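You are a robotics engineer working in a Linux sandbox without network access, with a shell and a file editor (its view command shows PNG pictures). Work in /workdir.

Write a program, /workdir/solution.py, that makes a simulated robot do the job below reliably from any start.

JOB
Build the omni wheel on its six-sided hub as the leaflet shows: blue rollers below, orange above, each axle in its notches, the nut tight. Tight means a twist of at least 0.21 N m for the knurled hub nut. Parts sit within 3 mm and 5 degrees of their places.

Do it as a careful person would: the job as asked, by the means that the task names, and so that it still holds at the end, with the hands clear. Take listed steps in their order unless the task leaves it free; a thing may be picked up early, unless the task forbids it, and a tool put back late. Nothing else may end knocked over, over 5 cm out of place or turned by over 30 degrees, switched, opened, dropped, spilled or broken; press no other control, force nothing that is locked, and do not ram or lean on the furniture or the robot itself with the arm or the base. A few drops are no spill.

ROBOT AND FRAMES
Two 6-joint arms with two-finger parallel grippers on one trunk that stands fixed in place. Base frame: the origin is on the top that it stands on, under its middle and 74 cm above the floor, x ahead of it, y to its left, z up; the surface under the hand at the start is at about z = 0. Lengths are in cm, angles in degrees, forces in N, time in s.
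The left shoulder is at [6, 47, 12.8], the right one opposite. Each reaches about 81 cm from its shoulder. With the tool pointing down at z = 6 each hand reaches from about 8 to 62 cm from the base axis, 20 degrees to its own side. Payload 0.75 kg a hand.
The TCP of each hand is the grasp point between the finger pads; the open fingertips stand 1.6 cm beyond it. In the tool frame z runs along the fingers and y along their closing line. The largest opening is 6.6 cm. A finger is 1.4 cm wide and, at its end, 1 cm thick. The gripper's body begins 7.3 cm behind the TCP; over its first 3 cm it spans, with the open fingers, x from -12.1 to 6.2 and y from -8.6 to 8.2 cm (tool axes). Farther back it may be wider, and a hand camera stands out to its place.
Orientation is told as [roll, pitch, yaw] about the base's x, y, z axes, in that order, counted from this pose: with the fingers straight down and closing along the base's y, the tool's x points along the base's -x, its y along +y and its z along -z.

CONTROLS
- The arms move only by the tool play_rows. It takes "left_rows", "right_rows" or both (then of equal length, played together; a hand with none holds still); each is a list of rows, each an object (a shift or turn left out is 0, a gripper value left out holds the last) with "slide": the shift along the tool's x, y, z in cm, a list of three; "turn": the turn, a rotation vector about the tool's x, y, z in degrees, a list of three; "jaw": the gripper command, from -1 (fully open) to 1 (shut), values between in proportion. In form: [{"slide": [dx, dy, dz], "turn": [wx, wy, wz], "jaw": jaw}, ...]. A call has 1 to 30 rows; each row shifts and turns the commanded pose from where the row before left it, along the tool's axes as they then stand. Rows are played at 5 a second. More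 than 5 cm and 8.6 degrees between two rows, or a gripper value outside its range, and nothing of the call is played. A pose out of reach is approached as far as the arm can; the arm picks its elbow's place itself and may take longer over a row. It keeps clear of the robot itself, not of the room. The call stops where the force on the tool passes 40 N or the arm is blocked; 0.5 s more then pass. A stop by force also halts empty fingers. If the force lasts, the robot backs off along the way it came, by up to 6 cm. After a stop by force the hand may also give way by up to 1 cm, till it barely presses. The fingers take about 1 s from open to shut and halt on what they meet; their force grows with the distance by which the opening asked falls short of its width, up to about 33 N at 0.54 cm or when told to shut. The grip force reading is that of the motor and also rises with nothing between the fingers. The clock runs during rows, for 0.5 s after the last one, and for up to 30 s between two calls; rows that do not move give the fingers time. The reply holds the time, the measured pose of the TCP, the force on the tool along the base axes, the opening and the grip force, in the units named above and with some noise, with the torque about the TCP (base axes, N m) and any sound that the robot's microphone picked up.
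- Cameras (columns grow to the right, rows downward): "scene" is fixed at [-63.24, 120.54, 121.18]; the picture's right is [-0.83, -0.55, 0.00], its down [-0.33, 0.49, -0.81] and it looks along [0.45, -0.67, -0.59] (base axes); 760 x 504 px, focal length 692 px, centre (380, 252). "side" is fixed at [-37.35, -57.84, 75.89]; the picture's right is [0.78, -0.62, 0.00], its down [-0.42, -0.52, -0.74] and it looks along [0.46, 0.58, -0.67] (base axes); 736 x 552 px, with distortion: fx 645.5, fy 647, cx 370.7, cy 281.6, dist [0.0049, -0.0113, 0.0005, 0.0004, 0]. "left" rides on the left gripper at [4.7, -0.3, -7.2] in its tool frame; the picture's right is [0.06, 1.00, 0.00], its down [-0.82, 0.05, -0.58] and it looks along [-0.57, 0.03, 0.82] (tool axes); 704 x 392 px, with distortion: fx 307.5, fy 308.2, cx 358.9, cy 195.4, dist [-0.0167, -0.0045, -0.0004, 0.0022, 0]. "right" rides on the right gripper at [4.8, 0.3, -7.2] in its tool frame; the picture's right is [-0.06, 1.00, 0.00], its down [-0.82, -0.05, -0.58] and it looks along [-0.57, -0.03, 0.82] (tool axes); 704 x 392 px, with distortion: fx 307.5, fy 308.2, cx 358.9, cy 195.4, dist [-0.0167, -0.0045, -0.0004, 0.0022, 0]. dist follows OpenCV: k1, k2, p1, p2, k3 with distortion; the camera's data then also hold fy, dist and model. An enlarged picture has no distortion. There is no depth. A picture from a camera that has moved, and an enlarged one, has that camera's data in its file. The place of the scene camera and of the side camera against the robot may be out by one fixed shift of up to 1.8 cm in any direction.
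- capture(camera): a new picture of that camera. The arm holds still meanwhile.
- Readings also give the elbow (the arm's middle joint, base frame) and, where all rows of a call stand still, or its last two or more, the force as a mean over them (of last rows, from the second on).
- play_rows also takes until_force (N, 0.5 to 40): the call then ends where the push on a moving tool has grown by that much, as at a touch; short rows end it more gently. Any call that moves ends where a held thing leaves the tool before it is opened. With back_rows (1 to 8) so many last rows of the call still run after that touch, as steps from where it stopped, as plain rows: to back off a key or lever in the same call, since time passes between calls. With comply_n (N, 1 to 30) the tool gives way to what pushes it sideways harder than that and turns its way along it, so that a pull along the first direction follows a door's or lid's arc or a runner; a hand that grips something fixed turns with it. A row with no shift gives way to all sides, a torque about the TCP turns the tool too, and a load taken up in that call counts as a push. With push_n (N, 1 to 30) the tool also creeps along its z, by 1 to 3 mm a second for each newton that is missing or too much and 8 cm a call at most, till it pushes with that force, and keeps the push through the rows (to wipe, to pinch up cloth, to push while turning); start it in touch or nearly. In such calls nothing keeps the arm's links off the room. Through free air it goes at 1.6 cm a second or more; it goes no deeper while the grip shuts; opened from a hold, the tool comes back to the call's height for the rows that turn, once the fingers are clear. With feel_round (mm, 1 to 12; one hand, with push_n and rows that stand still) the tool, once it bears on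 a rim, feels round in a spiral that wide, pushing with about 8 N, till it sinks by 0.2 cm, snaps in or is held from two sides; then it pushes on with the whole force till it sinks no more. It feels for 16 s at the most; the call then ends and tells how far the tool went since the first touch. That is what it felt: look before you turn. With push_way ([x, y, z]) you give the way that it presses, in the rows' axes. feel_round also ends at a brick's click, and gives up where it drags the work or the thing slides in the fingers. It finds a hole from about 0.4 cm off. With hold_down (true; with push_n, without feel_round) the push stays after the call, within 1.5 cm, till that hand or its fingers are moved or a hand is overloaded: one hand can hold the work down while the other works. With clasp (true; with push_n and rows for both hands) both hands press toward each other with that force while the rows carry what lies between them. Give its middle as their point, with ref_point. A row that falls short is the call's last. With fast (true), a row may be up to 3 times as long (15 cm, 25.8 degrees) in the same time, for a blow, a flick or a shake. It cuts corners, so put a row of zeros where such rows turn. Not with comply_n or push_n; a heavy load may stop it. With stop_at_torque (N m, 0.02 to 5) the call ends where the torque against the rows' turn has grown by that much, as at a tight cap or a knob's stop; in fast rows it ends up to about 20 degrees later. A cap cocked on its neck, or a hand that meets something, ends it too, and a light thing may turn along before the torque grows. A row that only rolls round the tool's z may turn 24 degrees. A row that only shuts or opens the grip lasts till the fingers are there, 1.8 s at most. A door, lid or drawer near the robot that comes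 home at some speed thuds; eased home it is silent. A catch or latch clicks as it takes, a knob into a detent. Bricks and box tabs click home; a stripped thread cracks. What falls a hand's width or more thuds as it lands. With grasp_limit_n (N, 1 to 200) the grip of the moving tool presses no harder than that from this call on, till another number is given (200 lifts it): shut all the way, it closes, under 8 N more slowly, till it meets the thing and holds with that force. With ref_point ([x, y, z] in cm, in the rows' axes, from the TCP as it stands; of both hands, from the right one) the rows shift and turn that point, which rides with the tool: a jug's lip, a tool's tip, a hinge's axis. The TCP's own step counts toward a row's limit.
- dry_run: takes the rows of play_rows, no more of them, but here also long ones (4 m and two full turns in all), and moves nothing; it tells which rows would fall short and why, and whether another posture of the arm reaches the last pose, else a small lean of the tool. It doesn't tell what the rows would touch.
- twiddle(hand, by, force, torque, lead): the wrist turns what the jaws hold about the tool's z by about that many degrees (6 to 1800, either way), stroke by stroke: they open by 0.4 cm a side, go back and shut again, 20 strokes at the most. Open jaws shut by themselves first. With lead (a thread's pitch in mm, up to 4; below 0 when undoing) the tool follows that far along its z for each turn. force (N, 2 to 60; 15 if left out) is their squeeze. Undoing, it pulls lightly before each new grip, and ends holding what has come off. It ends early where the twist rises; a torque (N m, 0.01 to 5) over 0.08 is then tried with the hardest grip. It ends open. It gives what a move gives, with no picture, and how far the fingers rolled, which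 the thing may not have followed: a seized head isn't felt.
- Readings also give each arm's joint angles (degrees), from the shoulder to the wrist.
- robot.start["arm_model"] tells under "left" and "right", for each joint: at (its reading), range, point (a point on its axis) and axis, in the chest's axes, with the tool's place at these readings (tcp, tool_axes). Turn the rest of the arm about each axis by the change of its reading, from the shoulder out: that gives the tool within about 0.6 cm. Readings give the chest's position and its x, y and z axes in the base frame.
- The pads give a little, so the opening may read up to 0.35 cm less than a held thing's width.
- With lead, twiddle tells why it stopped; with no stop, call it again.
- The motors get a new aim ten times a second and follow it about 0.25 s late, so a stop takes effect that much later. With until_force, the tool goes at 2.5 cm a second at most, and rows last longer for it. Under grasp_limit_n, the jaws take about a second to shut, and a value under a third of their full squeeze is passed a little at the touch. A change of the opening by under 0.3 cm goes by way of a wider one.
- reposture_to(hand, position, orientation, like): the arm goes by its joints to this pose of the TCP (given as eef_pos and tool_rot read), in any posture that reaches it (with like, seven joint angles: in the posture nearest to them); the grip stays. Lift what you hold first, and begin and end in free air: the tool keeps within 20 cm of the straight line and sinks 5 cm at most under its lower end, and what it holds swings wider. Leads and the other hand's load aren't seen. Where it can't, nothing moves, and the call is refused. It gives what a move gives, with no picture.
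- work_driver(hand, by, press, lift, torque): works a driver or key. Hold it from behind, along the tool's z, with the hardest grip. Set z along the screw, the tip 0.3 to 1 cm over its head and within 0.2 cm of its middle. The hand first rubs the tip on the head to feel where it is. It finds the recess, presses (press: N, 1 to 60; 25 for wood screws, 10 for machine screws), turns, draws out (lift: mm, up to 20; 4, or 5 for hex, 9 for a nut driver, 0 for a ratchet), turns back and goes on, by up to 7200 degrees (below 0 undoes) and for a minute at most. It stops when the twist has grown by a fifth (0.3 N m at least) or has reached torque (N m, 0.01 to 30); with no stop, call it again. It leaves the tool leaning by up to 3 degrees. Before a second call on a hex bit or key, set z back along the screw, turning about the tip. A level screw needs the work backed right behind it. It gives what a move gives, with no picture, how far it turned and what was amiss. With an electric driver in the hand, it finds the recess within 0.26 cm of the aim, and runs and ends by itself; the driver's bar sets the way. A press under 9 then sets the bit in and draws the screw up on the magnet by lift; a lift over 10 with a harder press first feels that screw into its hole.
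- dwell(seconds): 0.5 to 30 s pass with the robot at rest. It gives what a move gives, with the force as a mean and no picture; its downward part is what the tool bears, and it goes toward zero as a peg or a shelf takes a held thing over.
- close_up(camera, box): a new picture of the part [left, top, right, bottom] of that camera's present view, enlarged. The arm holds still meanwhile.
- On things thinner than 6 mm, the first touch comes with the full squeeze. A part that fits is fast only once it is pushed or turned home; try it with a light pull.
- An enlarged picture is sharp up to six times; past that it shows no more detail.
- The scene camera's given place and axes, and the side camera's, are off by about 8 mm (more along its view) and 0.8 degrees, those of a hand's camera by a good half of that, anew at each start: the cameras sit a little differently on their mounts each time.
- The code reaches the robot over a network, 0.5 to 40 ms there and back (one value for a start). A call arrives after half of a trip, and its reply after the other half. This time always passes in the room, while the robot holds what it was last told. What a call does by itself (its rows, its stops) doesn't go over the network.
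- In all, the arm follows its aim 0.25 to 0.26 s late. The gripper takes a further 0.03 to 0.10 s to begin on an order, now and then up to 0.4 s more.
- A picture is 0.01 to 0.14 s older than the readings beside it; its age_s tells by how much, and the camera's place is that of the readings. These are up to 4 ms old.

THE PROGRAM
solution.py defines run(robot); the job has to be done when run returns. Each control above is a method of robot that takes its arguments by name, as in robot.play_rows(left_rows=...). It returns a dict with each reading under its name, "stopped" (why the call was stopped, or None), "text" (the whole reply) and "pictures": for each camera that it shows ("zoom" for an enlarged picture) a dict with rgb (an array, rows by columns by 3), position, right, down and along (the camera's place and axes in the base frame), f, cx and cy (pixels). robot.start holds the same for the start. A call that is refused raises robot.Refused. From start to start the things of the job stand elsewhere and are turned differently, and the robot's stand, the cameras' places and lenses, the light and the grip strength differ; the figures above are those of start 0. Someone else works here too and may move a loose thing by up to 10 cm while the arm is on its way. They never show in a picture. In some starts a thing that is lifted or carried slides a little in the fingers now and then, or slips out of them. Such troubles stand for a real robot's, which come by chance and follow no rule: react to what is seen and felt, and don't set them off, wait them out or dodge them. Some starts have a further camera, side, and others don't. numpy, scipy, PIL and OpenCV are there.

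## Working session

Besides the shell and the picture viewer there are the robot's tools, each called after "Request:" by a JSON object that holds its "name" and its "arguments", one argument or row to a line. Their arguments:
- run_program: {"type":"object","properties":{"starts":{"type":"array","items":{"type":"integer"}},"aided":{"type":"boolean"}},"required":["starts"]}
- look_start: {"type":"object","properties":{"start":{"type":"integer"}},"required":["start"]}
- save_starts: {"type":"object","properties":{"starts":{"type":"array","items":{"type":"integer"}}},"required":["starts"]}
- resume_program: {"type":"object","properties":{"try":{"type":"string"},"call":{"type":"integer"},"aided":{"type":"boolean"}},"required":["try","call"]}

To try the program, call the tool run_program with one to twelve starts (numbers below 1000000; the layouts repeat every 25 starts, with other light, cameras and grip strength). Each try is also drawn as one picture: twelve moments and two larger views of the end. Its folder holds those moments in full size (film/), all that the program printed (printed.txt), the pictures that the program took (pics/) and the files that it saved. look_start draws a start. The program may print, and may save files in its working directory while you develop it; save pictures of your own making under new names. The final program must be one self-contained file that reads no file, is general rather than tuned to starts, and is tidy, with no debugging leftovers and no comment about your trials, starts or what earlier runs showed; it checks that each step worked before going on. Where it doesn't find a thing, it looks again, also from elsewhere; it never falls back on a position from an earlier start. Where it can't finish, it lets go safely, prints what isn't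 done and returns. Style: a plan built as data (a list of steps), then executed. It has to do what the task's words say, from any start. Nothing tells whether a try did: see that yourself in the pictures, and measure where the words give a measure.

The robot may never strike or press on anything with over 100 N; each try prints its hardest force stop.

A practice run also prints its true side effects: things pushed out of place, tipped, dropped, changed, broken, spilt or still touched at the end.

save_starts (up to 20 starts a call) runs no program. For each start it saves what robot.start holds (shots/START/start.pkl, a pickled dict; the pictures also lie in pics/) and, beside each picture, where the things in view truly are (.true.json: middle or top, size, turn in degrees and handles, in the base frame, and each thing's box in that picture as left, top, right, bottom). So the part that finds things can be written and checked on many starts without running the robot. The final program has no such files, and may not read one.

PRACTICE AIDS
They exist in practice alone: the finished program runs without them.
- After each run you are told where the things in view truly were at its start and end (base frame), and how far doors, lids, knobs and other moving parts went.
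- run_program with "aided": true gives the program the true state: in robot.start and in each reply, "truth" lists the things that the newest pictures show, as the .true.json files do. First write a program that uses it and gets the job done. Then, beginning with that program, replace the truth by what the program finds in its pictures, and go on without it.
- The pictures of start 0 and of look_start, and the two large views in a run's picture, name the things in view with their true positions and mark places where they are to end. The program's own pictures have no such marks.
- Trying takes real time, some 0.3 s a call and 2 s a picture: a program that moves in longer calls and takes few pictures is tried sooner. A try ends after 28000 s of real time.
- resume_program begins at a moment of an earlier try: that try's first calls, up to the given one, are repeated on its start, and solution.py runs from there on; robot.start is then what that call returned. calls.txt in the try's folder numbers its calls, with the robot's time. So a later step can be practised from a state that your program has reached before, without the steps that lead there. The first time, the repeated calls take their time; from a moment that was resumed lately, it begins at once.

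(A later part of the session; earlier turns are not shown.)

```bash
cd /workdir; ls; wc -l src/*.py solution.py; cat mk.sh; cat lg.sh
```

```text
dev
lg.sh
mk.sh
mont.py
pics
runs
shots
solution.py
src
start0
tri.py
v
    72 src/a_geom.py
   219 src/b_shapes.py
   184 src/c_fit.py
   299 src/d_arm.py
   150 src/e_world.py
   196 src/f_sight.py
   339 src/g_handling.py
   315 src/h_job.py
    71 src/i_plan.py
  1989 solution.py
  3834 total
#!/bin/bash
cd /workdir; cat src/*.py dev/hooks.py dev/$1.py > solution.py
#!/bin/bash
grep -E "STEP|OFFSET|TRUTH|grasp|Trouble|Error|!!|sound|False|TWIST|NOTE|HOME|LEAN|NUT|END" /workdir/runs/$1*/log.txt | cut -c1-${2:-260}
```

```bash
cd /workdir; cat src/a_geom.py src/b_shapes.py src/c_fit.py
```

```text
import collections
import copy
import itertools

import cv2
import numpy as np
from scipy.linalg import block_diag
from scipy.spatial.transform import Rotation

cv2.setNumThreads(1)
UP = np.array([0.0, 0.0, 1.0])


# ---------------------------------------------------------------- poses

def unit(v):
    return v / np.maximum(np.linalg.norm(v, axis=-1, keepdims=True), 1e-12)


def turn(vector):
    """Rotation matrix of a rotation vector in degrees."""
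    return cv2.Rodrigues(np.radians(vector))[0]


def turn_of(matrix):
    return np.degrees(Rotation.from_matrix(matrix).as_rotvec())


def pose(place=(0, 0, 0), axes=None):
    out = np.eye(4)
    out[:3, 3] = place
    if axes is not None:
        out[:3, :3] = axes
    return out


def flat(x=0.0, y=0.0, z=0.0, yaw=0.0):
    return pose((x, y, z), turn([0, 0, yaw]))


def inverse(a):
    return pose(-a[:3, :3].T @ a[:3, 3], a[:3, :3].T)


def carry(a, points):
    return np.asarray(points) @ a[:3, :3].T + a[:3, 3]


def nudged(a, step):
    """The pose shifted by step[:3] and turned about its own origin by step[3:], in the outer axes."""
    return pose(a[:3, 3] + step[:3], turn(step[3:]) @ a[:3, :3])


def gap(a, b):
    """The step that takes pose b to pose a."""
    return np.r_[a[:3, 3] - b[:3, 3], turn_of(a[:3, :3] @ b[:3, :3].T)]


def yaw_of(a):
    return np.degrees(np.arctan2(a[1, 0], a[0, 0]))


def tilt_of(a):
    return np.degrees(np.arccos(np.clip(a[2, 2], -1, 1)))


def wrap(angle, period=360.0):
    return (angle + period / 2) % period - period / 2


def raised(a, height):
    return pose((0, 0, height)) @ a


# ---------------------------------------------------------------- shapes of the parts

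def line_samples(a, b, normal, spacing=0.16):
    """Rows of [point, tangent, outward direction] along a straight edge."""
    a, b = np.array(a, float), np.array(b, float)
    count = max(1, int(round(np.linalg.norm(b - a) / spacing)))
    points = a + np.outer((np.arange(count) + 0.5) / count, b - a)
    return np.hstack([points, np.tile(np.r_[unit(b - a), unit(np.array(normal, float))], (count, 1))])


def moved_samples(a, rows):
    return np.hstack([carry(a, rows[:, :3]), rows[:, 3:6] @ a[:3, :3].T, rows[:, 6:] @ a[:3, :3].T])


class Prism:
    """Closed outlines (solid on their left) drawn up from z0 to z1."""
    CELL, HALF = 0.02, 5.3

    def __init__(self, outlines, z0, z1, top=True, foot=True, upright=True):
        self.z0, self.z1 = z0, z1
        side = int(2 * self.HALF / self.CELL)
        self.mask = np.zeros((side, side), np.uint8)
        cv2.fillPoly(self.mask, [np.round(((o + self.HALF) / self.CELL - 0.5) * 8).astype(np.int32)
                                 for o in outlines], 1, shift=3)
        rows = []
        for outline in outlines:
            for before, a, b in zip(np.roll(outline, 1, 0), outline, np.roll(outline, -1, 0)):
                out, out_before = (unit(np.array([d[1], -d[0], 0])) for d in (b - a, a - before))
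                if top:
                    rows.append(line_samples([*a, z1], [*b, z1], out + UP))
                if foot:
                    rows.append(line_samples([*a, z0], [*b, z0], out + 0.1 * UP, 0.3))
                if upright and out @ out_before < 0.8:
                    rows.append(line_samples([*a, z0], [*a, z1], out + out_before, 0.25))
        self.rows = np.vstack(rows)

    def edges(self, eye):
        return self.rows

    def holds(self, points):
        inside = (points[:, 2] > self.z0) & (points[:, 2] < self.z1)
        cells = np.clip(((points[inside, :2] + self.HALF) / self.CELL).astype(int), 0, len(self.mask) - 1)
        inside[inside] = self.mask[cells[:, 1], cells[:, 0]] > 0
        return inside


class Lathe:
    """A profile of (z, radius) turned about z; the rings listed show as edges."""

    def __init__(self, profile, rings, bore=0.0, spacing=0.12):
        self.z, self.r = np.array(profile, float).T
        self.bore, self.spacing = bore, spacing
        rows = [np.zeros((0, 9))]
        for z, r, outward, upward in rings:
            angle = np.linspace(0, 2 * np.pi, max(12, int(2 * np.pi * r / spacing)), endpoint=False)
            radial = np.c_[np.cos(angle), np.sin(angle), 0 * angle]
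            rows.append(np.hstack([r * radial + z * UP, np.cross(UP, radial), unit(outward * radial + upward * UP)]))
        self.rows = np.vstack(rows)

    def edges(self, eye):
        rows = [self.rows]
        for z0, z1, r0, r1 in zip(self.z, self.z[1:], self.r, self.r[1:]):
            slope = (r1 - r0) / (z1 - z0)
            cosine = (r0 + slope * (eye[2] - z0)) / max(np.hypot(eye[0], eye[1]), 1e-6)
            if abs(cosine) < 1 and z1 - z0 > self.spacing:
                for angle in np.arctan2(eye[1], eye[0]) + np.arccos(cosine) * np.array([-1, 1]):
                    radial = np.array([np.cos(angle), np.sin(angle), 0])
                    rows.append(line_samples(r0 * radial + z0 * UP, r1 * radial + z1 * UP,
                                             radial - slope * UP, self.spacing))
        return np.vstack(rows)

    def holds(self, points):
        radius = np.hypot(points[:, 0], points[:, 1])
        return (radius < np.interp(points[:, 2], self.z, self.r, left=0, right=0)) & (radius >= self.bore)


class Wire:
    """Bare edges that hide nothing."""

    def __init__(self, rows):
        self.rows = np.vstack(rows)

    def edges(self, eye):
        return self.rows

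    def holds(self, points):
        return np.zeros(len(points), bool)


class Screen:
    """A shape that hides what lies behind it and shows no edges of its own."""

    def __init__(self, shape):
        self.holds = shape.holds

    def edges(self, eye):
        return np.zeros((0, 9))


class Group:
    """Shapes at their poses in one frame."""

    def __init__(self, members):
        self.members = [(shape, at, inverse(at)) for shape, at in members]

    def edges(self, eye):
        return np.vstack([moved_samples(at, shape.edges(carry(back, eye))) for shape, at, back in self.members])

    def holds(self, points):
        return np.any([shape.holds(carry(back, points)) for shape, at, back in self.members], axis=0)


def six_times(points):
    return np.vstack([np.array(points) @ turn([0, 0, 60 * k])[:2, :2].T for k in range(6)])


def hexagon(apothem, yaw=0.0):
    """Hexagon with a flat toward the given direction."""
    angle = np.radians(yaw + 30 + 60 * np.arange(6))
    return apothem / np.cos(np.pi / 6) * np.c_[np.cos(angle), np.sin(angle)]


PLATE_RADIUS, CARRIER, COVER, HOLE_APOTHEM = 5.0, 1.6, 0.82, 0.86
BOSS_RADIUS, BOSS_HALF, KNEE_RADIUS, POCKET_HALF = 1.6, 0.54, 2.9, 1.35
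ORBIT, NOTCH_HALF, NOTCH_END, NOTCH_DEPTH = 4.05, 0.24, 1.96, 0.55
FLANGE_RADIUS, FLANGE_TOP, POST_APOTHEM, POST_TOP = 2.9, 0.8, 0.82, 5.1
NECK_APOTHEM, NECK_TOP, STUD_RADIUS, STUD_TOP, THREAD_PITCH = 0.565, 5.5, 0.4, 6.9, 0.125
ROLLER_RADIUS, AXLE_RADIUS, AXLE_HALF = 1.1, 0.2, 1.85
NUT_RADIUS, FLUTE_RADIUS, BORE_RADIUS, NUT_HEIGHT = 1.62, 1.53, 0.44, 1.4


def star_outline(notched):
    """Outline of a six-armed plate with a roller pocket toward +x."""
    side = [(BOSS_RADIUS, BOSS_HALF), (KNEE_RADIUS, POCKET_HALF)]
    if notched:
        side += [(ORBIT - NOTCH_HALF, POCKET_HALF), (ORBIT - NOTCH_HALF, NOTCH_END),
                 (ORBIT + NOTCH_HALF, NOTCH_END), (ORBIT + NOTCH_HALF, POCKET_HALF)]
    corner = np.arcsin(POCKET_HALF / PLATE_RADIUS)
    arc = [(PLATE_RADIUS * np.cos(a), PLATE_RADIUS * np.sin(a)) for a in np.linspace(corner, np.pi / 3 - corner, 6)]
    other = (np.array(side) * [1, -1])[::-1] @ turn([0, 0, 60])[:2, :2].T
    return six_times(np.vstack([side, arc, other]))


def plate(z0, z1, yaw, notched):
    """A six-armed plate whose pockets stand at yaw from the flats of its hole."""
    hole = hexagon(HOLE_APOTHEM, -yaw)[::-1]
    if not notched:
        return [(Prism([star_outline(False), hole], z0, z1), flat(yaw=yaw))]
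    floor = z1 - NOTCH_DEPTH
    return [(Prism([star_outline(False), hole], z0, floor, top=False), flat(yaw=yaw)),
            (Prism([star_outline(True), hole], floor, z1, foot=False), flat(yaw=yaw))]


def hub_parts():
    flange = Lathe([(0, FLANGE_RADIUS), (FLANGE_TOP, FLANGE_RADIUS)],
                   [(FLANGE_TOP - 0.04, FLANGE_RADIUS - 0.03, 1, 1), (0.05, FLANGE_RADIUS, 1, 0)])
    post = Prism([hexagon(POST_APOTHEM)], FLANGE_TOP, POST_TOP)
    low, high = hexagon(POST_APOTHEM), hexagon(NECK_APOTHEM)
    lead = Wire([line_samples([*a, POST_TOP], [*b, NECK_TOP], [*a, 1], 0.1) for a, b in zip(low, high)]
                + [line_samples([*a, NECK_TOP], [*b, NECK_TOP], UP, 0.1) for a, b in zip(high, np.roll(high, 1, 0))])
    cone = Lathe([(POST_TOP, POST_APOTHEM - 0.02), (NECK_TOP, NECK_APOTHEM - 0.02)], [], spacing=9)
    stud = Lathe([(NECK_TOP, STUD_RADIUS), (STUD_TOP - 0.1, STUD_RADIUS), (STUD_TOP, STUD_RADIUS - 0.1)],
                 [(STUD_TOP, STUD_RADIUS - 0.1, 1, 2)])
    return flange, post, lead, cone, stud


def roller_shape():
    """A barrel on its axle, along x."""
    _, shoulder, face = half = [(0.4, ROLLER_RADIUS), (1.11, 0.98), (1.21, 0.865)]
    rings = [(side * z, r, 1, side * slant) for (z, r), slant in ((face, 2), (shoulder, 0.5)) for side in (-1, 1)]
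    barrel = Lathe([(-z, r) for z, r in half[::-1]] + half, rings, spacing=0.08)
    axle = Lathe([(side * (AXLE_HALF - 0.1), AXLE_RADIUS) for side in (-1, 1)], [], spacing=0.08)
    along_x = pose(axes=turn([0, 90, 0]))
    return Group([(barrel, along_x), (axle, along_x)])


def nut_shape():
    angle = np.radians(np.arange(0, 360, 20)[:, None] + [-2.5, 2.5, 7.5, 12.5]).ravel()
    rim = np.tile([NUT_RADIUS, NUT_RADIUS, FLUTE_RADIUS, FLUTE_RADIUS], 18)[:, None] * np.c_[np.cos(angle), np.sin(angle)]
    bore = BORE_RADIUS * np.c_[np.cos(angle), np.sin(angle)][::-2]
    return Prism([rim, bore], 0, NUT_HEIGHT, foot=False, upright=False)


FINGER_SHELL = np.array([0.38, 0.0, -0.08])


def finger_edges(opening):
    """The fingers' outlines as their own camera sees them."""
    rows = []
    for side in (-1, 1):
        near, far = np.array([[0.505, side * opening / 2, 0], [-0.505, side * opening / 2, 0]]) + FINGER_SHELL
        back = near + [0, side * 0.15, 0]
        rows += [line_samples(near, far, UP, 0.05),
                 line_samples(back, back + 2.5 * np.array([0.207, side * 0.436, -1]), UP, 0.08),
                 line_samples(far, far + 2.5 * np.array([-0.329, side * 0.089, -1]), UP, 0.08)]
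    return Wire(rows)


def finger_bodies(opening):
    """Convex bodies that cover the fingers in their own camera's picture."""
    corners = np.array([[0.51, 0, 0], [0.51, 0.15, 0], [-0.51, 0, 0], [1.65, 2.45, -5.3], [1.9, 12, -5.3],
                        [-3.15, 0.7, -8], [-3.15, 12, -8]]) + FINGER_SHELL + [0, opening / 2, 0]
    return [corners, corners * [1, -1, 1]]


def build_shapes():
    flange, post, lead, cone, stud = hub_parts()
    return {
        'hub': Group([(shape, pose()) for shape in (flange, post, lead, cone, stud)]),
        'post': Group([(shape, pose()) for shape in (post, lead, cone, stud)]),
        'stud': Group([(shape, pose()) for shape in (Screen(post), cone, stud)]),
        'lower carrier': Group(plate(0, CARRIER, 0, True)),
        'middle carrier': Group(plate(0, COVER, 0, False) + plate(COVER, COVER + CARRIER, 30, True)),
        'star cover': Group(plate(0, COVER, 30, False)),
        'roller': roller_shape(),
        'nut': nut_shape(),
    }


# ---------------------------------------------------------------- pictures and edge fitting

def camera_pose(picture):
    axes = np.c_[picture['right'], picture['down'], picture['along']]
    return pose(picture['position'], Rotation.from_matrix(axes).as_matrix())


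class View:
    """An undistorted picture with its lens."""

    def __init__(self, picture):
        self.rgb = picture['rgb']
        self.f = picture['f']
        self.centre = np.array([picture['cx'], picture['cy']]) - 0.5
        self.tone = cv2.GaussianBlur(self.rgb.astype(np.float32), (0, 0), 0.9)
        self.free = np.zeros(self.rgb.shape[:2], bool)
        self.free[4:-4, 4:-4] = True

    def tinted(self):
        """The same view with light and shade played down against colour."""
        other = copy.copy(self)
        other.tone = 1.5 * self.tone - 1.3 * self.tone.mean(2, keepdims=True)
        return other

    def without(self, bodies, margin=4):
        """The same view less what convex bodies (points in the camera's frame) cover."""
        covered = np.zeros(self.free.shape, np.uint8)
        for points in bodies:
            outline = cv2.convexHull(np.clip(self.pixels(points), -20000, 20000).astype(np.int32))
            cv2.fillConvexPoly(covered, outline, 1)
        other = copy.copy(self)
        other.free = self.free & (cv2.dilate(covered, np.ones((2 * margin + 1,) * 2)) == 0)
        return other

    def pixels(self, points):
        return self.centre + self.f * points[..., :2] / np.maximum(points[..., 2:], 0.3)

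    def rays(self, pixels):
        slopes = (np.asarray(pixels, float) - self.centre) / self.f
        return np.concatenate([slopes, np.ones_like(slopes[..., :1])], -1)

    def shows(self, pixels):
        height, width = self.free.shape
        u, v = np.clip(np.round(pixels), 0, [width - 1, height - 1]).astype(int).T
        return self.free[v, u]

    def sample(self, pixels, image=None):
        pixels = pixels.astype(np.float32)
        return cv2.remap(self.tone if image is None else image, pixels[..., 0], pixels[..., 1],
                         cv2.INTER_LINEAR, borderMode=cv2.BORDER_REPLICATE)


RAY_STEPS = np.cumsum(np.minimum(0.05 * 1.15 ** np.arange(40), 0.3))


def unhidden(points, at, others):
    """Which points of a frame at a pose in the camera are hidden by none of the (shape, pose) pairs."""
    way, clear = unit(inverse(at)[:3, 3] - points), np.ones(len(points), bool)
    for steps in np.split(RAY_STEPS, [3, 12, 24]):
        for shape, shape_at in others:
            path = (points[clear, None] + steps[:, None] * way[clear, None]).reshape(-1, 3)
            clear[clear] = ~shape.holds(carry(inverse(shape_at) @ at, path)).reshape(-1, len(steps)).any(1)
    return clear


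def visible_edges(view, shape, at, others=()):
    """The edge samples of a shape at a pose in the camera's frame that nothing hides."""
    eye = inverse(at)[:3, 3]
    rows = shape.edges(eye)
    end_on = np.abs(np.sum(unit(eye - rows[:, :3]) * rows[:, 3:6], 1)) > 0.97
    rows = rows[view.shows(view.pixels(carry(at, rows[:, :3]))) & ~end_on]
    return rows[unhidden(rows[:, :3] + 0.035 * rows[:, 6:], at, [(shape, at), *others])]


def edge_lines(view, rows, at):
    """Camera-frame points of edge samples, their pixels and the edges' normals in the picture."""
    points = carry(at, rows[:, :3])
    pixels = view.pixels(points)
    along = unit(view.pixels(points + 0.01 * rows[:, 3:6] @ at[:3, :3].T) - pixels)
    return points, pixels, np.c_[-along[:, 1], along[:, 0]]


def edge_candidates(view, pixels, normals, reach):
    """Offsets and strengths of the four clearest edges across each sample."""
    offsets = np.arange(-np.ceil(reach) - 2, np.ceil(reach) + 3)
    across = pixels[:, None] + offsets[:, None] * normals[:, None]
    aside = 1.5 * np.c_[normals[:, 1], -normals[:, 0]][:, None]
    left, middle, right = (view.sample(across + k * aside) for k in (-1, 0, 1))
    profile = (left + middle + right) / 3
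    slope = np.linalg.norm(profile[:, 2:] - profile[:, :-2], axis=2) / 2
    skew = np.linalg.norm(right - left, axis=2)[:, 2:-2] / 3
    before, peak, after = slope[:, :-2], slope[:, 1:-1], slope[:, 2:]
    found = (peak > before) & (peak >= after) & (skew < 0.5 * peak + 0.5)
    where = offsets[2:-2] + 0.5 * (before - after) / np.minimum(before - 2 * peak + after, -1e-6)
    faint = 1.6 + profile[:, 2:-2].mean(2) / 70
    strength = np.where(found, peak ** 2 / (peak ** 2 + faint ** 2), 0)
    best = np.argsort(-strength, 1)[:, :4]
    return np.take_along_axis(np.where(found, where, 0), best, 1), np.take_along_axis(strength, best, 1)


def pixel_rates(view, points, normals):
    """How far each edge moves along its normal in the picture for a shift of its point."""
    return view.f / points[:, 2:] * np.c_[normals, -np.sum(normals * points[:, :2], 1) / points[:, 2]]


def edge_weights(offsets, strengths, width):
    likely = strengths * np.exp(-0.5 * (offsets / width) ** 2)
    total = likely.sum(1)
    return (likely * offsets).sum(1) / np.maximum(total, 1e-9), total / (total + 0.25)


class Fit:
    """A shape's pose in the camera's frame, how well the picture bears it out, and how surely."""

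    def __init__(self, at, score, count, information):
        self.at, self.score, self.count, self.information = at, score, count, information


def fit_shape(view, shape, guess, prior, reach=0.3, others=(), anchor=None):
    """Pull a shape onto the edges of a picture, from up to reach (cm) off; prior holds it near anchor."""
    at, anchor = guess, guess if anchor is None else anchor
    scale = view.f / max(guess[2, 3], 3.0)
    width, information, weights = max(reach * scale / 2, 1.2), np.zeros((6, 6)), np.zeros(1)
    widths = np.r_[np.geomspace(width, 1.2, 2 + int(2 * np.log2(width / 1.2))), 1.2]
    for index, width in enumerate(widths):
        if index in (0, len(widths) // 2, len(widths) - 2):
            rows = visible_edges(view, shape, at, others)
        if len(rows) < 20:
            return Fit(guess, 0.0, 0, np.zeros((6, 6)))
        points, pixels, normals = edge_lines(view, rows, at)
        offsets, strengths = edge_candidates(view, pixels, normals, 2.5 * width)
        rates = pixel_rates(view, points, normals)
        rates = np.hstack([rates, np.radians(np.cross(points - at[:3, 3], rates))])
        step, noise = np.zeros(6), len(rows) / 40 * max(width / 2, 0.6) ** 2
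        for _ in range(4):
            misses, weights = edge_weights(offsets - (rates @ step)[:, None], strengths, width)
            information = (rates * weights[:, None]).T @ rates / noise
            pull = rates.T @ (weights * misses) / noise + prior @ (gap(anchor, at) - step)
            step += np.linalg.solve(information + prior, pull)
        at = nudged(at, step)
    return Fit(at, weights.mean() / 0.8, len(rows), information)


def spread_about(axes, shifts, turns):
    """Covariance of a pose with spreads (cm, degrees) along and about the given axes."""
    both = np.kron(np.eye(2), axes)
    return both @ np.diag(np.square(np.r_[shifts, turns], dtype=float)) @ both.T


def plan_view(view, camera, height, middle, half, per_cm):
    """The picture laid flat on a level plane: edge directions (doubled angle), and the plane's corner."""
    ticks = np.arange(-int(half * per_cm), int(half * per_cm) + 1) / per_cm
    ground = np.stack(np.broadcast_arrays(middle[0] + ticks[None], middle[1] + ticks[:, None], height), -1)
    pixels = view.pixels(carry(inverse(camera), ground))
    distance = np.linalg.norm(camera[:3, 3] - [middle[0], middle[1], height])
    smooth = cv2.GaussianBlur(view.tone, (0, 0), max(0.3, 0.4 * view.f / distance / per_cm))
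    image = view.sample(pixels, smooth)
    gx, gy = (cv2.Sobel(image, cv2.CV_32F, *order) / 8 for order in ((1, 0), (0, 1)))
    field = np.stack([(gx * gx - gy * gy).sum(2), (2 * gx * gy).sum(2)], -1)
    field /= np.linalg.norm(field, axis=2, keepdims=True) + 25
    field *= view.shows(pixels.reshape(-1, 2)).reshape(pixels.shape[:2])[..., None]
    return cv2.GaussianBlur(field, (0, 0), 0.8), ground[0, 0, :2]


def match_outline(view, camera, rows, height, middle, reach, yaws, per_cm=7.0):
    """Best places (score, x, y, yaw) for level edge samples within reach of a point."""
    radius = int(np.abs(rows[:, :2]).max() * 1.1 * per_cm) + 2
    field, corner = plan_view(view, camera, height, middle, reach + radius / per_cm, per_cm)
    scores = []
    for yaw in yaws:
        turned = moved_samples(flat(yaw=yaw), rows)
        u, v = (np.round(turned[:, :2] * per_cm).astype(int) + radius).T
        doubled = 2 * np.arctan2(turned[:, 4], turned[:, 3]) + np.pi
        template = np.zeros((2 * radius + 1, 2 * radius + 1, 2), np.float32)
        np.add.at(template, (v, u), np.c_[np.cos(doubled), np.sin(doubled)] / len(rows))
        scores.append(cv2.matchTemplate(field, template, cv2.TM_CCORR))
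    scores, found = np.array(scores), []
    for _ in range(3):
        k, v, u = np.unravel_index(scores.argmax(), scores.shape)
        found.append((scores[k, v, u], *(corner + (np.array([u, v]) + radius) / per_cm), yaws[k]))
        scores[:, max(0, v - 7):v + 8, max(0, u - 7):u + 8] = -1
    return found
```

```bash
cd /workdir; cat src/d_arm.py src/e_world.py
```

```text
# ---------------------------------------------------------------- arms

class Trouble(Exception):
    """Something did not go as planned; the step may be tried again."""


class Stopped(Trouble):
    """The robot ended a move early."""


class OutOfReach(Trouble):
    """A hand cannot get to where it is wanted."""


JOINTS = [0, 1, 3, 4, 5, 6]
FINGERS_DOWN = np.diag([-1.0, 1.0, -1.0])
FINGERTIPS = np.array([0.0, 0.0, 1.72])
FULL_OPENING = 6.6
BACK_OUT = pose((0, 0, -1.8))
# degrees that planned poses keep from each joint's lower and upper end; a stretched elbow steers badly
JOINT_MARGINS = np.array([[4, -4], [4, -4], [24, -4], [4, -4], [4, -4], [4, -4]])
# N m per degree that a joint is held off its command
JOINT_STIFFNESS = np.radians([43, 265, 227, 10.4, 37, 10.4])


def pointing_down(x, y, z, yaw, pitch=0.0):
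    return pose((x, y, z), turn([0, 0, yaw]) @ FINGERS_DOWN @ turn([0, pitch, 0]))


def jaw_for(opening):
    return float(np.clip(1 - 2 * opening / FULL_OPENING, -1, 1))


class Chain:
    """An arm's kinematics as the robot tells them."""

    def __init__(self, start, side):
        model = start['arm_model'][side]
        chest = pose(start['chest position'], np.array(start['chest axes']).T)
        self.rest = np.array(model['at'])[JOINTS]
        self.ranges = np.array(model['range'])[JOINTS]
        self.points = carry(chest, np.array(model['point'])[JOINTS])
        self.axes = unit(np.array(model['axis'])[JOINTS]) @ chest[:3, :3].T
        self.tool = chest @ pose(model['tcp'], Rotation.from_matrix(np.array(model['tool_axes']).T).as_matrix())

    def place(self, joints):
        """The tool's pose and its rates per degree of each joint."""
        at, points, axes = np.eye(4), [], []
        for point, axis, angle in zip(self.points, self.axes, joints - self.rest):
            points.append(carry(at, point))
            axes.append(at[:3, :3] @ axis)
            spin = turn(axis * angle)
            at = at @ pose(point - spin @ point, spin)
        at = at @ self.tool
        return at, np.hstack([np.radians(np.cross(axes, at[:3, 3] - points)), axes]).T

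    def solve(self, target, near):
        joints = np.array(near, float)
        at, rates = self.place(joints)
        joints[5] += wrap(yaw_of(target) - yaw_of(at)) * np.sign(rates[5, 5])
        for _ in range(40):
            at, rates = self.place(joints)
            miss = gap(target, at)
            if np.abs(miss).max() < 1e-4:
                joints[5] = wrap(joints[5])
                return joints
            step = np.linalg.lstsq(rates, miss, rcond=None)[0]
            joints += step * min(1, 12 / np.abs(step).max())
        raise OutOfReach('a pose is out of reach')


class Lag:
    """Learns how far each soft joint comes to rest behind its command, from its load and last direction."""

    def __init__(self):
        self.gains = np.array([[0, 1, 0.2, 0], [0, 1, 0.3, 0.38], [0, 1, 0.2, 0.2],
                               [0, 1, 0.08, 0], [0, 1, 0.08, 0], [0, 1, 0.2, 0]])
        self.spreads = np.tile(np.diag(np.square([0.15, 0.25, 0.1, 0.1])), (6, 1, 1))

    @staticmethod
    def causes(levers, directions):
        return np.c_[np.ones(6), levers, directions, directions * np.abs(levers)]

    def expect(self, levers, directions):
        return np.sum(self.gains * self.causes(levers, directions), 1)

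    def learn(self, levers, directions, lags):
        for k in np.flatnonzero(np.abs(directions) == 1):
            causes = self.causes(levers, directions)[k]
            self.spreads[k] += np.diag(np.square([0.03, 0.02, 0.01, 0.01]))
            shared = self.spreads[k] @ causes
            gain = shared / (causes @ shared + 0.13 ** 2)
            self.gains[k] += gain * np.clip(lags[k] - self.gains[k] @ causes, -0.6, 0.6)
            self.spreads[k] -= np.outer(gain, shared)


class Hand:
    """One arm. Its poses are those of the point between the fingertips, corrected for the arm's errors."""
    # joint offsets, sag of shoulder and elbow, fingertips and camera on the tool
    ERROR_SPREADS = np.r_[2.5, 1, 1.2, 3.5, 2.5, 3, 1, 1, 0.15, 0.1, 0.15, 0.5, 0.4, 0.5, 0.5, 0.5, 0.5]

    def __init__(self, robot, side, slot):
        self.robot, self.side, self.slot = robot, side, slot
        self.sign = 1 if side == 'left' else -1
        self.chain, self.lag = Chain(robot.start, side), Lag()
        self.errors = np.zeros(len(self.ERROR_SPREADS))
        self.read(robot.start)
        self.command, self.aligned, self.joints_at_look = self.reading, False, self.joints
        self.calibrated, self.load, self.width = False, None, 0.0
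        self.mount = inverse(self.reading) @ camera_pose(robot.start['pictures'][side])

    def read(self, reply):
        angles = Rotation.from_euler('xyz', reply[self.side + '_tool_rot'], degrees=True)
        self.reading = pose(reply[self.side + '_eef_pos'], angles.as_matrix() @ FINGERS_DOWN)
        self.joints = self.chain.solve(self.reading, np.array(reply[self.side + '_joint angles'])[JOINTS])
        self.opening, self.just_read = reply[self.side + '_gripper_width'], True
        return reply

    def bend(self, joints, errors):
        """What the joints' true angles have beyond their readings."""
        levers = self.chain.place(joints)[1][2]
        return errors[:6] + np.r_[0, errors[6:8] * (levers[1:3] + 0.6), 0, 0, 0]

    def true_pose(self, joints, errors):
        return self.chain.place(joints + self.bend(joints, errors))[0] @ pose(FINGERTIPS + errors[8:11])

    def true_mount(self, errors):
        return pose(-FINGERTIPS - errors[8:11]) @ nudged(self.mount, errors[11:])

    def error_covariance(self):
        """How the errors may be at first: they turn the hand by degrees, yet shift it by millimetres only."""
        joints = self.chain.solve(pointing_down(17, 10 * self.sign, 6, -90 * self.sign), self.joints)
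        places = [self.true_pose(joints, 1e-3 * step)[:3, 3] for step in np.eye(len(self.errors))]
        rates = (np.array(places) - self.true_pose(joints, self.errors)[:3, 3]) / 1e-3
        return np.linalg.inv(np.diag(self.ERROR_SPREADS ** -2) + rates @ rates.T / 0.5 ** 2)

    @property
    def at(self):
        return self.true_pose(self.joints, self.errors)

    @property
    def camera(self):
        return self.at @ self.true_mount(self.errors)

    @property
    def roll_axis(self):
        """Where the wrist's roll axis passes the fingertips, in their frame."""
        return -(FINGERTIPS + self.errors[8:11]) * [1, 1, 0]

    @property
    def has_lost_load(self):
        return self.opening < 0.6 * self.width

    def joints_for(self, target, near):
        bent = self.chain.solve(target @ pose(-FINGERTIPS - self.errors[8:11]), near)
        return bent - self.bend(bent - self.errors[:6], self.errors)

    def leg(self, start, end, turning, pace, angle_pace):
        """Commands along a straight line, with the yaw going round the way that the wrist can."""
        yaw = turning + wrap(yaw_of(end) - yaw_of(start) - turning)
        lean = turn_of(turn([0, 0, -yaw]) @ end[:3, :3] @ start[:3, :3].T)
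        shift = end[:3, 3] - start[:3, 3]
        count = int(max(np.linalg.norm(shift) / pace, (abs(yaw) + np.linalg.norm(lean)) / angle_pace)) + 1
        return [pose(start[:3, 3] + s * shift, turn([0, 0, s * yaw]) @ turn(s * lean) @ start[:3, :3])
                for s in np.arange(1, count + 1) / count]

    def route(self, targets, paces, angle_pace=8.0, pause=False, bent=False):
        """Commands through the targets (with bent: the true poses), and the joints' directions on the last leg."""
        commands, joints = [self.command], self.joints
        for target, pace in zip(targets, paces):
            before, joints = joints, self.joints_for(target, joints)
            if np.any(joints < self.chain.ranges[:, 0]) or np.any(joints > self.chain.ranges[:, 1]):
                raise OutOfReach('a joint would be at its end')
            rates = self.chain.place(joints)[1]
            directions = np.clip((joints - before) / 0.1, -1, 1)
            lags = self.lag.expect(rates[2], directions)
            if len(commands) == 1:
                present = self.chain.solve(self.command, before) - before
                short = np.abs(joints - before) < 0.8
                further = np.where(directions * (lags - present) > 0, np.abs(directions), 0)
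                lags = np.where(short, present + further * (lags - present), lags)
            end = self.chain.place(joints + (self.bend(joints, self.errors) if bent else lags))[0]
            commands += self.leg(commands[-1], end, rates[5] @ (joints - before), pace, angle_pace)
            commands += commands[-1:] if pause else []
        return commands[1:], directions

    def rows(self, commands):
        """Rows that follow the commands, and the command that they leave."""
        rows, at = [], self.command
        for command in commands:
            step = inverse(at) @ command
            slide, spin = np.round(step[:3, 3], 2), np.round(turn_of(step[:3, :3]), 1)
            rows.append({'slide': slide.tolist(), 'turn': spin.tolist()})
            at = at @ pose(slide, turn(spin))
        return rows, at

    def is_easy(self, target):
        try:
            joints = self.joints_for(target, self.joints)
        except OutOfReach:
            return False
        low, high = (self.chain.ranges + JOINT_MARGINS).T
        return np.all((low < joints) & (joints < high))

    def can_reach(self, targets):
        """Whether the arm gets through the targets, and stays clear of the robot also as it is truly bent."""
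        if not all(self.is_easy(target) for target in targets[::-1]):
            return False
        for bent, fault in ((False, 'fall short'), (True, 'would meet')):
            rows = self.rows(self.route(targets, [40.0] * len(targets), 50.0, bent=bent)[0])[0]
            if len(rows) > 30 or fault in self.robot.dry_run(**{self.side + '_rows': rows})['text']:
                return False
        return True

    def leeway(self, target, room=0.9):
        """Poses round a target that must be in reach as well, one of them nearer to the robot's pole or shoulder."""
        nearer = min(((body - target[:3, 3]) * [1, 1, 0] for body in (0, self.chain.points[0])), key=np.linalg.norm)
        shifts = [room * unit(nearer), (0.4, 0, 0), (0, 0.4, 0), (-0.4, 0, 0), (0, -0.4, 0)]
        return [raised(pose(shift) @ target, -0.2) for shift in shifts] + [target @ BACK_OUT]

    def above(self, at, height):
        """An easy pose at a height over another: turned as that is, or else upright and drawn in or out."""
        upright = pointing_down(*at[:2, 3], height, yaw_of(at) - 180)
        inward = 3 * unit((self.chain.points[0] - at[:3, 3]) * [1, 1, 0])
        poses = [raised(at, height - at[2, 3]), upright, pose(inward) @ upright, pose(-inward) @ upright]
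        return next(filter(self.is_easy, poses), upright)

    def play(self, rows, **options):
        for first in range(0, len(rows), 30):
            reply = self.read(self.robot.play_rows(**{self.side + '_rows': rows[first:first + 30]}, **options))
            if reply['stopped'] or 'hand out of reach' in reply['text']:
                self.command, self.aligned = self.reading, False
                raise Stopped(reply['stopped']) if reply['stopped'] else OutOfReach('the arm fell short of a pose')
        return reply

    def move(self, *targets, pace=4.0, last_pace=0.8, opening=None, free=True):
        """Go through the targets, pausing at each."""
        commands, directions = self.route(targets, [pace] * (len(targets) - 1) + [last_pace], pause=True)
        rows, self.command = self.rows(commands)
        if opening is not None:
            rows[0]['jaw'] = jaw_for(opening)
        self.play(rows)
        if free or np.linalg.norm((self.at - targets[-1])[:3, 3]) < 0.3:
            lags = self.chain.solve(self.command, self.joints) - self.joints
            self.lag.learn(self.chain.place(self.joints)[1][2], directions, lags)

    def land(self, target, rise, sideways, height, tries=4):
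        """Come down to a pose, again from above while the hand stops too far off it."""
        for attempt in range(tries):
            if attempt:
                self.move(raised(target, rise))
            self.move(target, free=False)
            miss = gap(self.at, target)
            if np.hypot(*miss[:2]) < sideways * (1 + 0.2 * attempt) and abs(miss[2]) < height:
                return True
        return False

    def sink(self, depth, pace=0.4):
        """Go on straight down, which leaves every joint dragging as it did."""
        rows, self.command = self.rows(self.leg(self.command, raised(self.command, -depth), 0, pace, 8))
        self.play(rows + [{}])

    def roll(self, angle, pace=20.0, **options):
        """Turn the wrist alone, clockwise as seen from behind the hand."""
        count = int(np.ceil(abs(angle) / pace))
        rows, self.command = self.rows([self.command @ flat(yaw=angle * (k + 1) / count) for k in range(count)])
        self.play(rows, **options)

    def holding_command(self, joints, force):
        """The command under which the arm stays at these joint angles and bears straight down with a force."""
        levers = self.chain.place(joints)[1][2]
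        torques = -force * np.degrees(self.chain.place(joints + self.bend(joints, self.errors))[1][2]) / 100
        return self.chain.place(joints + self.lag.expect(levers, np.zeros(6)) + torques / JOINT_STIFFNESS)[0]

    def press(self, force):
        """Bear down where the hand is, keeping it upright so that both fingers share the force."""
        bias = np.zeros(6)
        for share in (0.5, 1, 1, 1, 1, 1) if force > 10 else (1,):
            upright = pointing_down(*self.at[:3, 3], yaw_of(self.at) - 180)
            command = self.holding_command(self.joints_for(nudged(upright, bias), self.joints), share * force)
            rows, self.command = self.rows(self.leg(self.command, command, 0, 0.6, 8))
            self.play(rows + [{}])
            lean = gap(upright, self.at) * [0, 0, 0, 1, 1, 0]
            if share == 1 and np.linalg.norm(lean) < 0.35:
                break
            bias += lean

    def open_to(self, opening):
        self.play([{'jaw': jaw_for(opening)}, {}])

    def align_command(self):
        """Go by the joints to where the hand is, so that the commanded pose is known exactly."""
        self.command = self.holding_command(self.joints, 0)
        angles = Rotation.from_matrix(self.command[:3, :3] @ FINGERS_DOWN).as_euler('xyz', degrees=True)
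        self.read(self.robot.reposture_to(hand=self.side, position=self.command[:3, 3].tolist(),
                                          orientation=angles.tolist()))
        self.aligned = True


# ---------------------------------------------------------------- what is where

TRAY_FLOOR = 0.44
SHAPES = build_shapes()


class Kind:
    """A sort of part. Its frame lies in its underside, or in a roller's middle with x along the axle."""

    def __init__(self, name, shape, colour, radius, top, period, rest):
        self.name, self.shape, self.colour = name, SHAPES[shape], colour
        self.radius, self.top, self.period, self.rest = radius, top, period, rest
        self.small, self.rolls = radius < 2, shape == 'roller'
        if not self.small:
            rows = self.shape.edges(50 * UP)
            self.outline = rows[(np.abs(rows[:, 2] - top) < 0.05) & (np.hypot(*rows[:, :2].T) > 1.2)]

    def nearest_like(self, at, other):
        """Of the poses in which the part looks the same, the one nearest to another."""
        if self.rolls:
            axle = at[:3, 0] * np.sign(at[:3, 0] @ other[:3, 0])
            across = unit(np.cross(other[:3, 2], axle))
            return pose(at[:3, 3], np.c_[axle, across, np.cross(axle, across)])
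        yaw = yaw_of(inverse(at) @ other)
        return at @ flat(yaw=yaw - wrap(yaw, self.period))


HUB = Kind('hub', 'hub', 'grey', 2.9, FLANGE_TOP, 60, 0.0)
LOWER = Kind('lower carrier', 'lower carrier', 'black', 5.0, CARRIER, 60, TRAY_FLOOR)
MIDDLE = Kind('middle carrier', 'middle carrier', 'white', 5.0, CARRIER + COVER, 60, TRAY_FLOOR)
STAR = Kind('star cover', 'star cover', 'green', 5.0, COVER, 60, TRAY_FLOOR)
BLUE = Kind('blue roller', 'roller', 'blue', 1.85, ROLLER_RADIUS, 180, TRAY_FLOOR + ROLLER_RADIUS)
ORANGE = Kind('orange roller', 'roller', 'orange', 1.85, ROLLER_RADIUS, 180, TRAY_FLOOR + ROLLER_RADIUS)
NUT = Kind('hub nut', 'nut', 'red', 1.62, NUT_HEIGHT, 20, TRAY_FLOOR)
ROLLERS_OF = {LOWER: BLUE, MIDDLE: ORANGE}
POCKET_YAW = {LOWER: 0, MIDDLE: 30, STAR: 30}
# the rollers' poses in the wheel's frame, with y toward the hub
SEATS = {kind: [flat(yaw=POCKET_YAW[carrier] + 60 * k) @ flat(ORBIT, 0, top - NOTCH_DEPTH + AXLE_RADIUS, 90)
                for k in range(6)]
         for kind, carrier, top in ((BLUE, LOWER, FLANGE_TOP + LOWER.top),
                                    (ORANGE, MIDDLE, FLANGE_TOP + LOWER.top + MIDDLE.top))}


class Thing:
    """A part at its pose in the base frame or, while a hand holds it, in that hand's frame."""

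    def __init__(self, kind, at, slot):
        self.kind, self.shape, self.at, self.slot = kind, kind.shape, at, slot
        self.holder, self.level = None, 0.0

    @property
    def place(self):
        return self.at if self.holder is None else self.holder.at @ self.at

    def bounds(self, margin=0.0):
        """Base-frame points round the thing."""
        kind, angle = self.kind, np.radians(np.arange(0, 360, 30))
        ring = (kind.radius + margin) * np.c_[np.cos(angle), np.sin(angle), 0 * angle]
        heights = (0, STUD_TOP if kind is HUB else kind.top)
        return carry(self.place, np.vstack([ring + heights[0] * UP, ring * (0.3 if kind is HUB else 1) + heights[1] * UP]))


class Wheel(Thing):
    """The hub with what has been put on it. It has the kind and the yaw of its uppermost plate."""

    def __init__(self, slot):
        super().__init__(HUB, pose(), slot)
        self.plates, self.rollers = [], {BLUE: set(), ORANGE: set()}
        self.twist, self.stands_well = 0.0, False
        self.rebuild()

    def rebuild(self):
        stack = [HUB] + self.plates
        self.kind, self.height = stack[-1], sum(kind.top for kind in stack)
        self.level = self.height - self.kind.top
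        self.bare = self.shape = HUB.shape
        if self.plates:
            self.bare = Group([(SHAPES['stud'], pose()), (self.kind.shape, flat(z=self.level))])
            kind = ROLLERS_OF.get(self.kind, ORANGE)
            self.shape = Group([(self.bare, pose())] + [(Screen(kind.shape), SEATS[kind][k]) for k in self.rollers[kind]])

    def bounds(self, margin=0.0):
        return super().bounds(margin) + self.level * UP


def has_colour(tone, colour, usual):
    """Which pixels have a colour; usual is the brightness of the surroundings."""
    r, g, b = np.moveaxis(tone, -1, 0)
    blueness, redness = (b - r) / (b + r + 30), (r - g) / (r + g + 30)
    plain = (np.abs(blueness) < 0.25) & (np.abs(redness) < 0.15)
    return {'blue': blueness > 0.33,
            'orange': (blueness < -0.45) & (redness > 0.12) & (g - b > 0.2 * (r - b)),
            'red': (redness > 0.33) & (g - b < 0.2 * (r - b)),
            'green': (redness < -0.2) & (g > b),
            'black': plain & (g < 0.55 * usual),
            'white': plain & (g > 0.8 * usual),
            'grey': plain}[colour]


class Belief:
    """A Kalman filter over both arms' errors and the poses of the wheel and of the part in work."""
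    WHEEL, PART, SIZE = slice(34, 40), slice(40, 46), 46

    def __init__(self, robot):
        self.hands = [Hand(robot, 'left', slice(0, 17)), Hand(robot, 'right', slice(17, 34))]
        self.things = {}
        self.covariance = block_diag(*(hand.error_covariance() for hand in self.hands), np.eye(12))

    def adopt(self, thing, shifts, turns):
        """Start afresh with a thing, within spreads along and about its own axes."""
        self.things[thing.slot.start] = thing
        self.covariance[thing.slot] = self.covariance[:, thing.slot] = 0
        self.loosen(thing, shifts, turns)

    def loosen(self, thing, shifts, turns):
        self.covariance[thing.slot, thing.slot] += spread_about(thing.at[:3, :3], shifts, turns)

    def allow_for_travel(self, hand):
        travel = np.abs(hand.joints - hand.joints_at_look)
        joints = np.arange(6) + hand.slot.start
        self.covariance[joints, joints] += np.array([1, 1, 1, 2, 2, 4]) * 2e-4 * np.minimum(travel, 50)
        hand.joints_at_look = hand.joints

    def seen(self, hand, thing, change):
        errors = hand.errors + change[hand.slot]
        at = thing.at if thing.slot is None else nudged(thing.at, change[thing.slot])
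        if thing.holder is None:
            at = inverse(hand.true_pose(hand.joints, errors)) @ at
        return inverse(hand.true_mount(errors)) @ at

    def expect(self, hand, thing):
        """A thing's pose in the hand's camera, its rates to the state, and its covariance."""
        at, rates = self.seen(hand, thing, np.zeros(self.SIZE)), np.zeros((6, self.SIZE))
        for k in np.r_[hand.slot, thing.slot or hand.slot.start]:
            rates[:, k] = gap(self.seen(hand, thing, 1e-3 * np.eye(self.SIZE)[k]), at) / 1e-3
        noise = (0.025, 0.12) if thing.holder is None else (0.01, 0.1)
        return at, rates, rates @ self.covariance @ rates.T + np.diag(np.repeat(np.square(noise), 3))

    def correct(self, expected, fit):
        at, rates, spread = expected
        gain = self.covariance @ rates.T @ np.linalg.inv(spread)
        change = gain @ gap(fit.at, at)
        self.covariance -= gain @ (spread - np.linalg.inv(np.linalg.inv(spread) + fit.information)) @ gain.T
        self.covariance = (self.covariance + self.covariance.T) / 2
        for hand in self.hands:
            hand.errors += change[hand.slot]
        for thing in self.things.values():
            thing.at = nudged(thing.at, change[thing.slot])
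```

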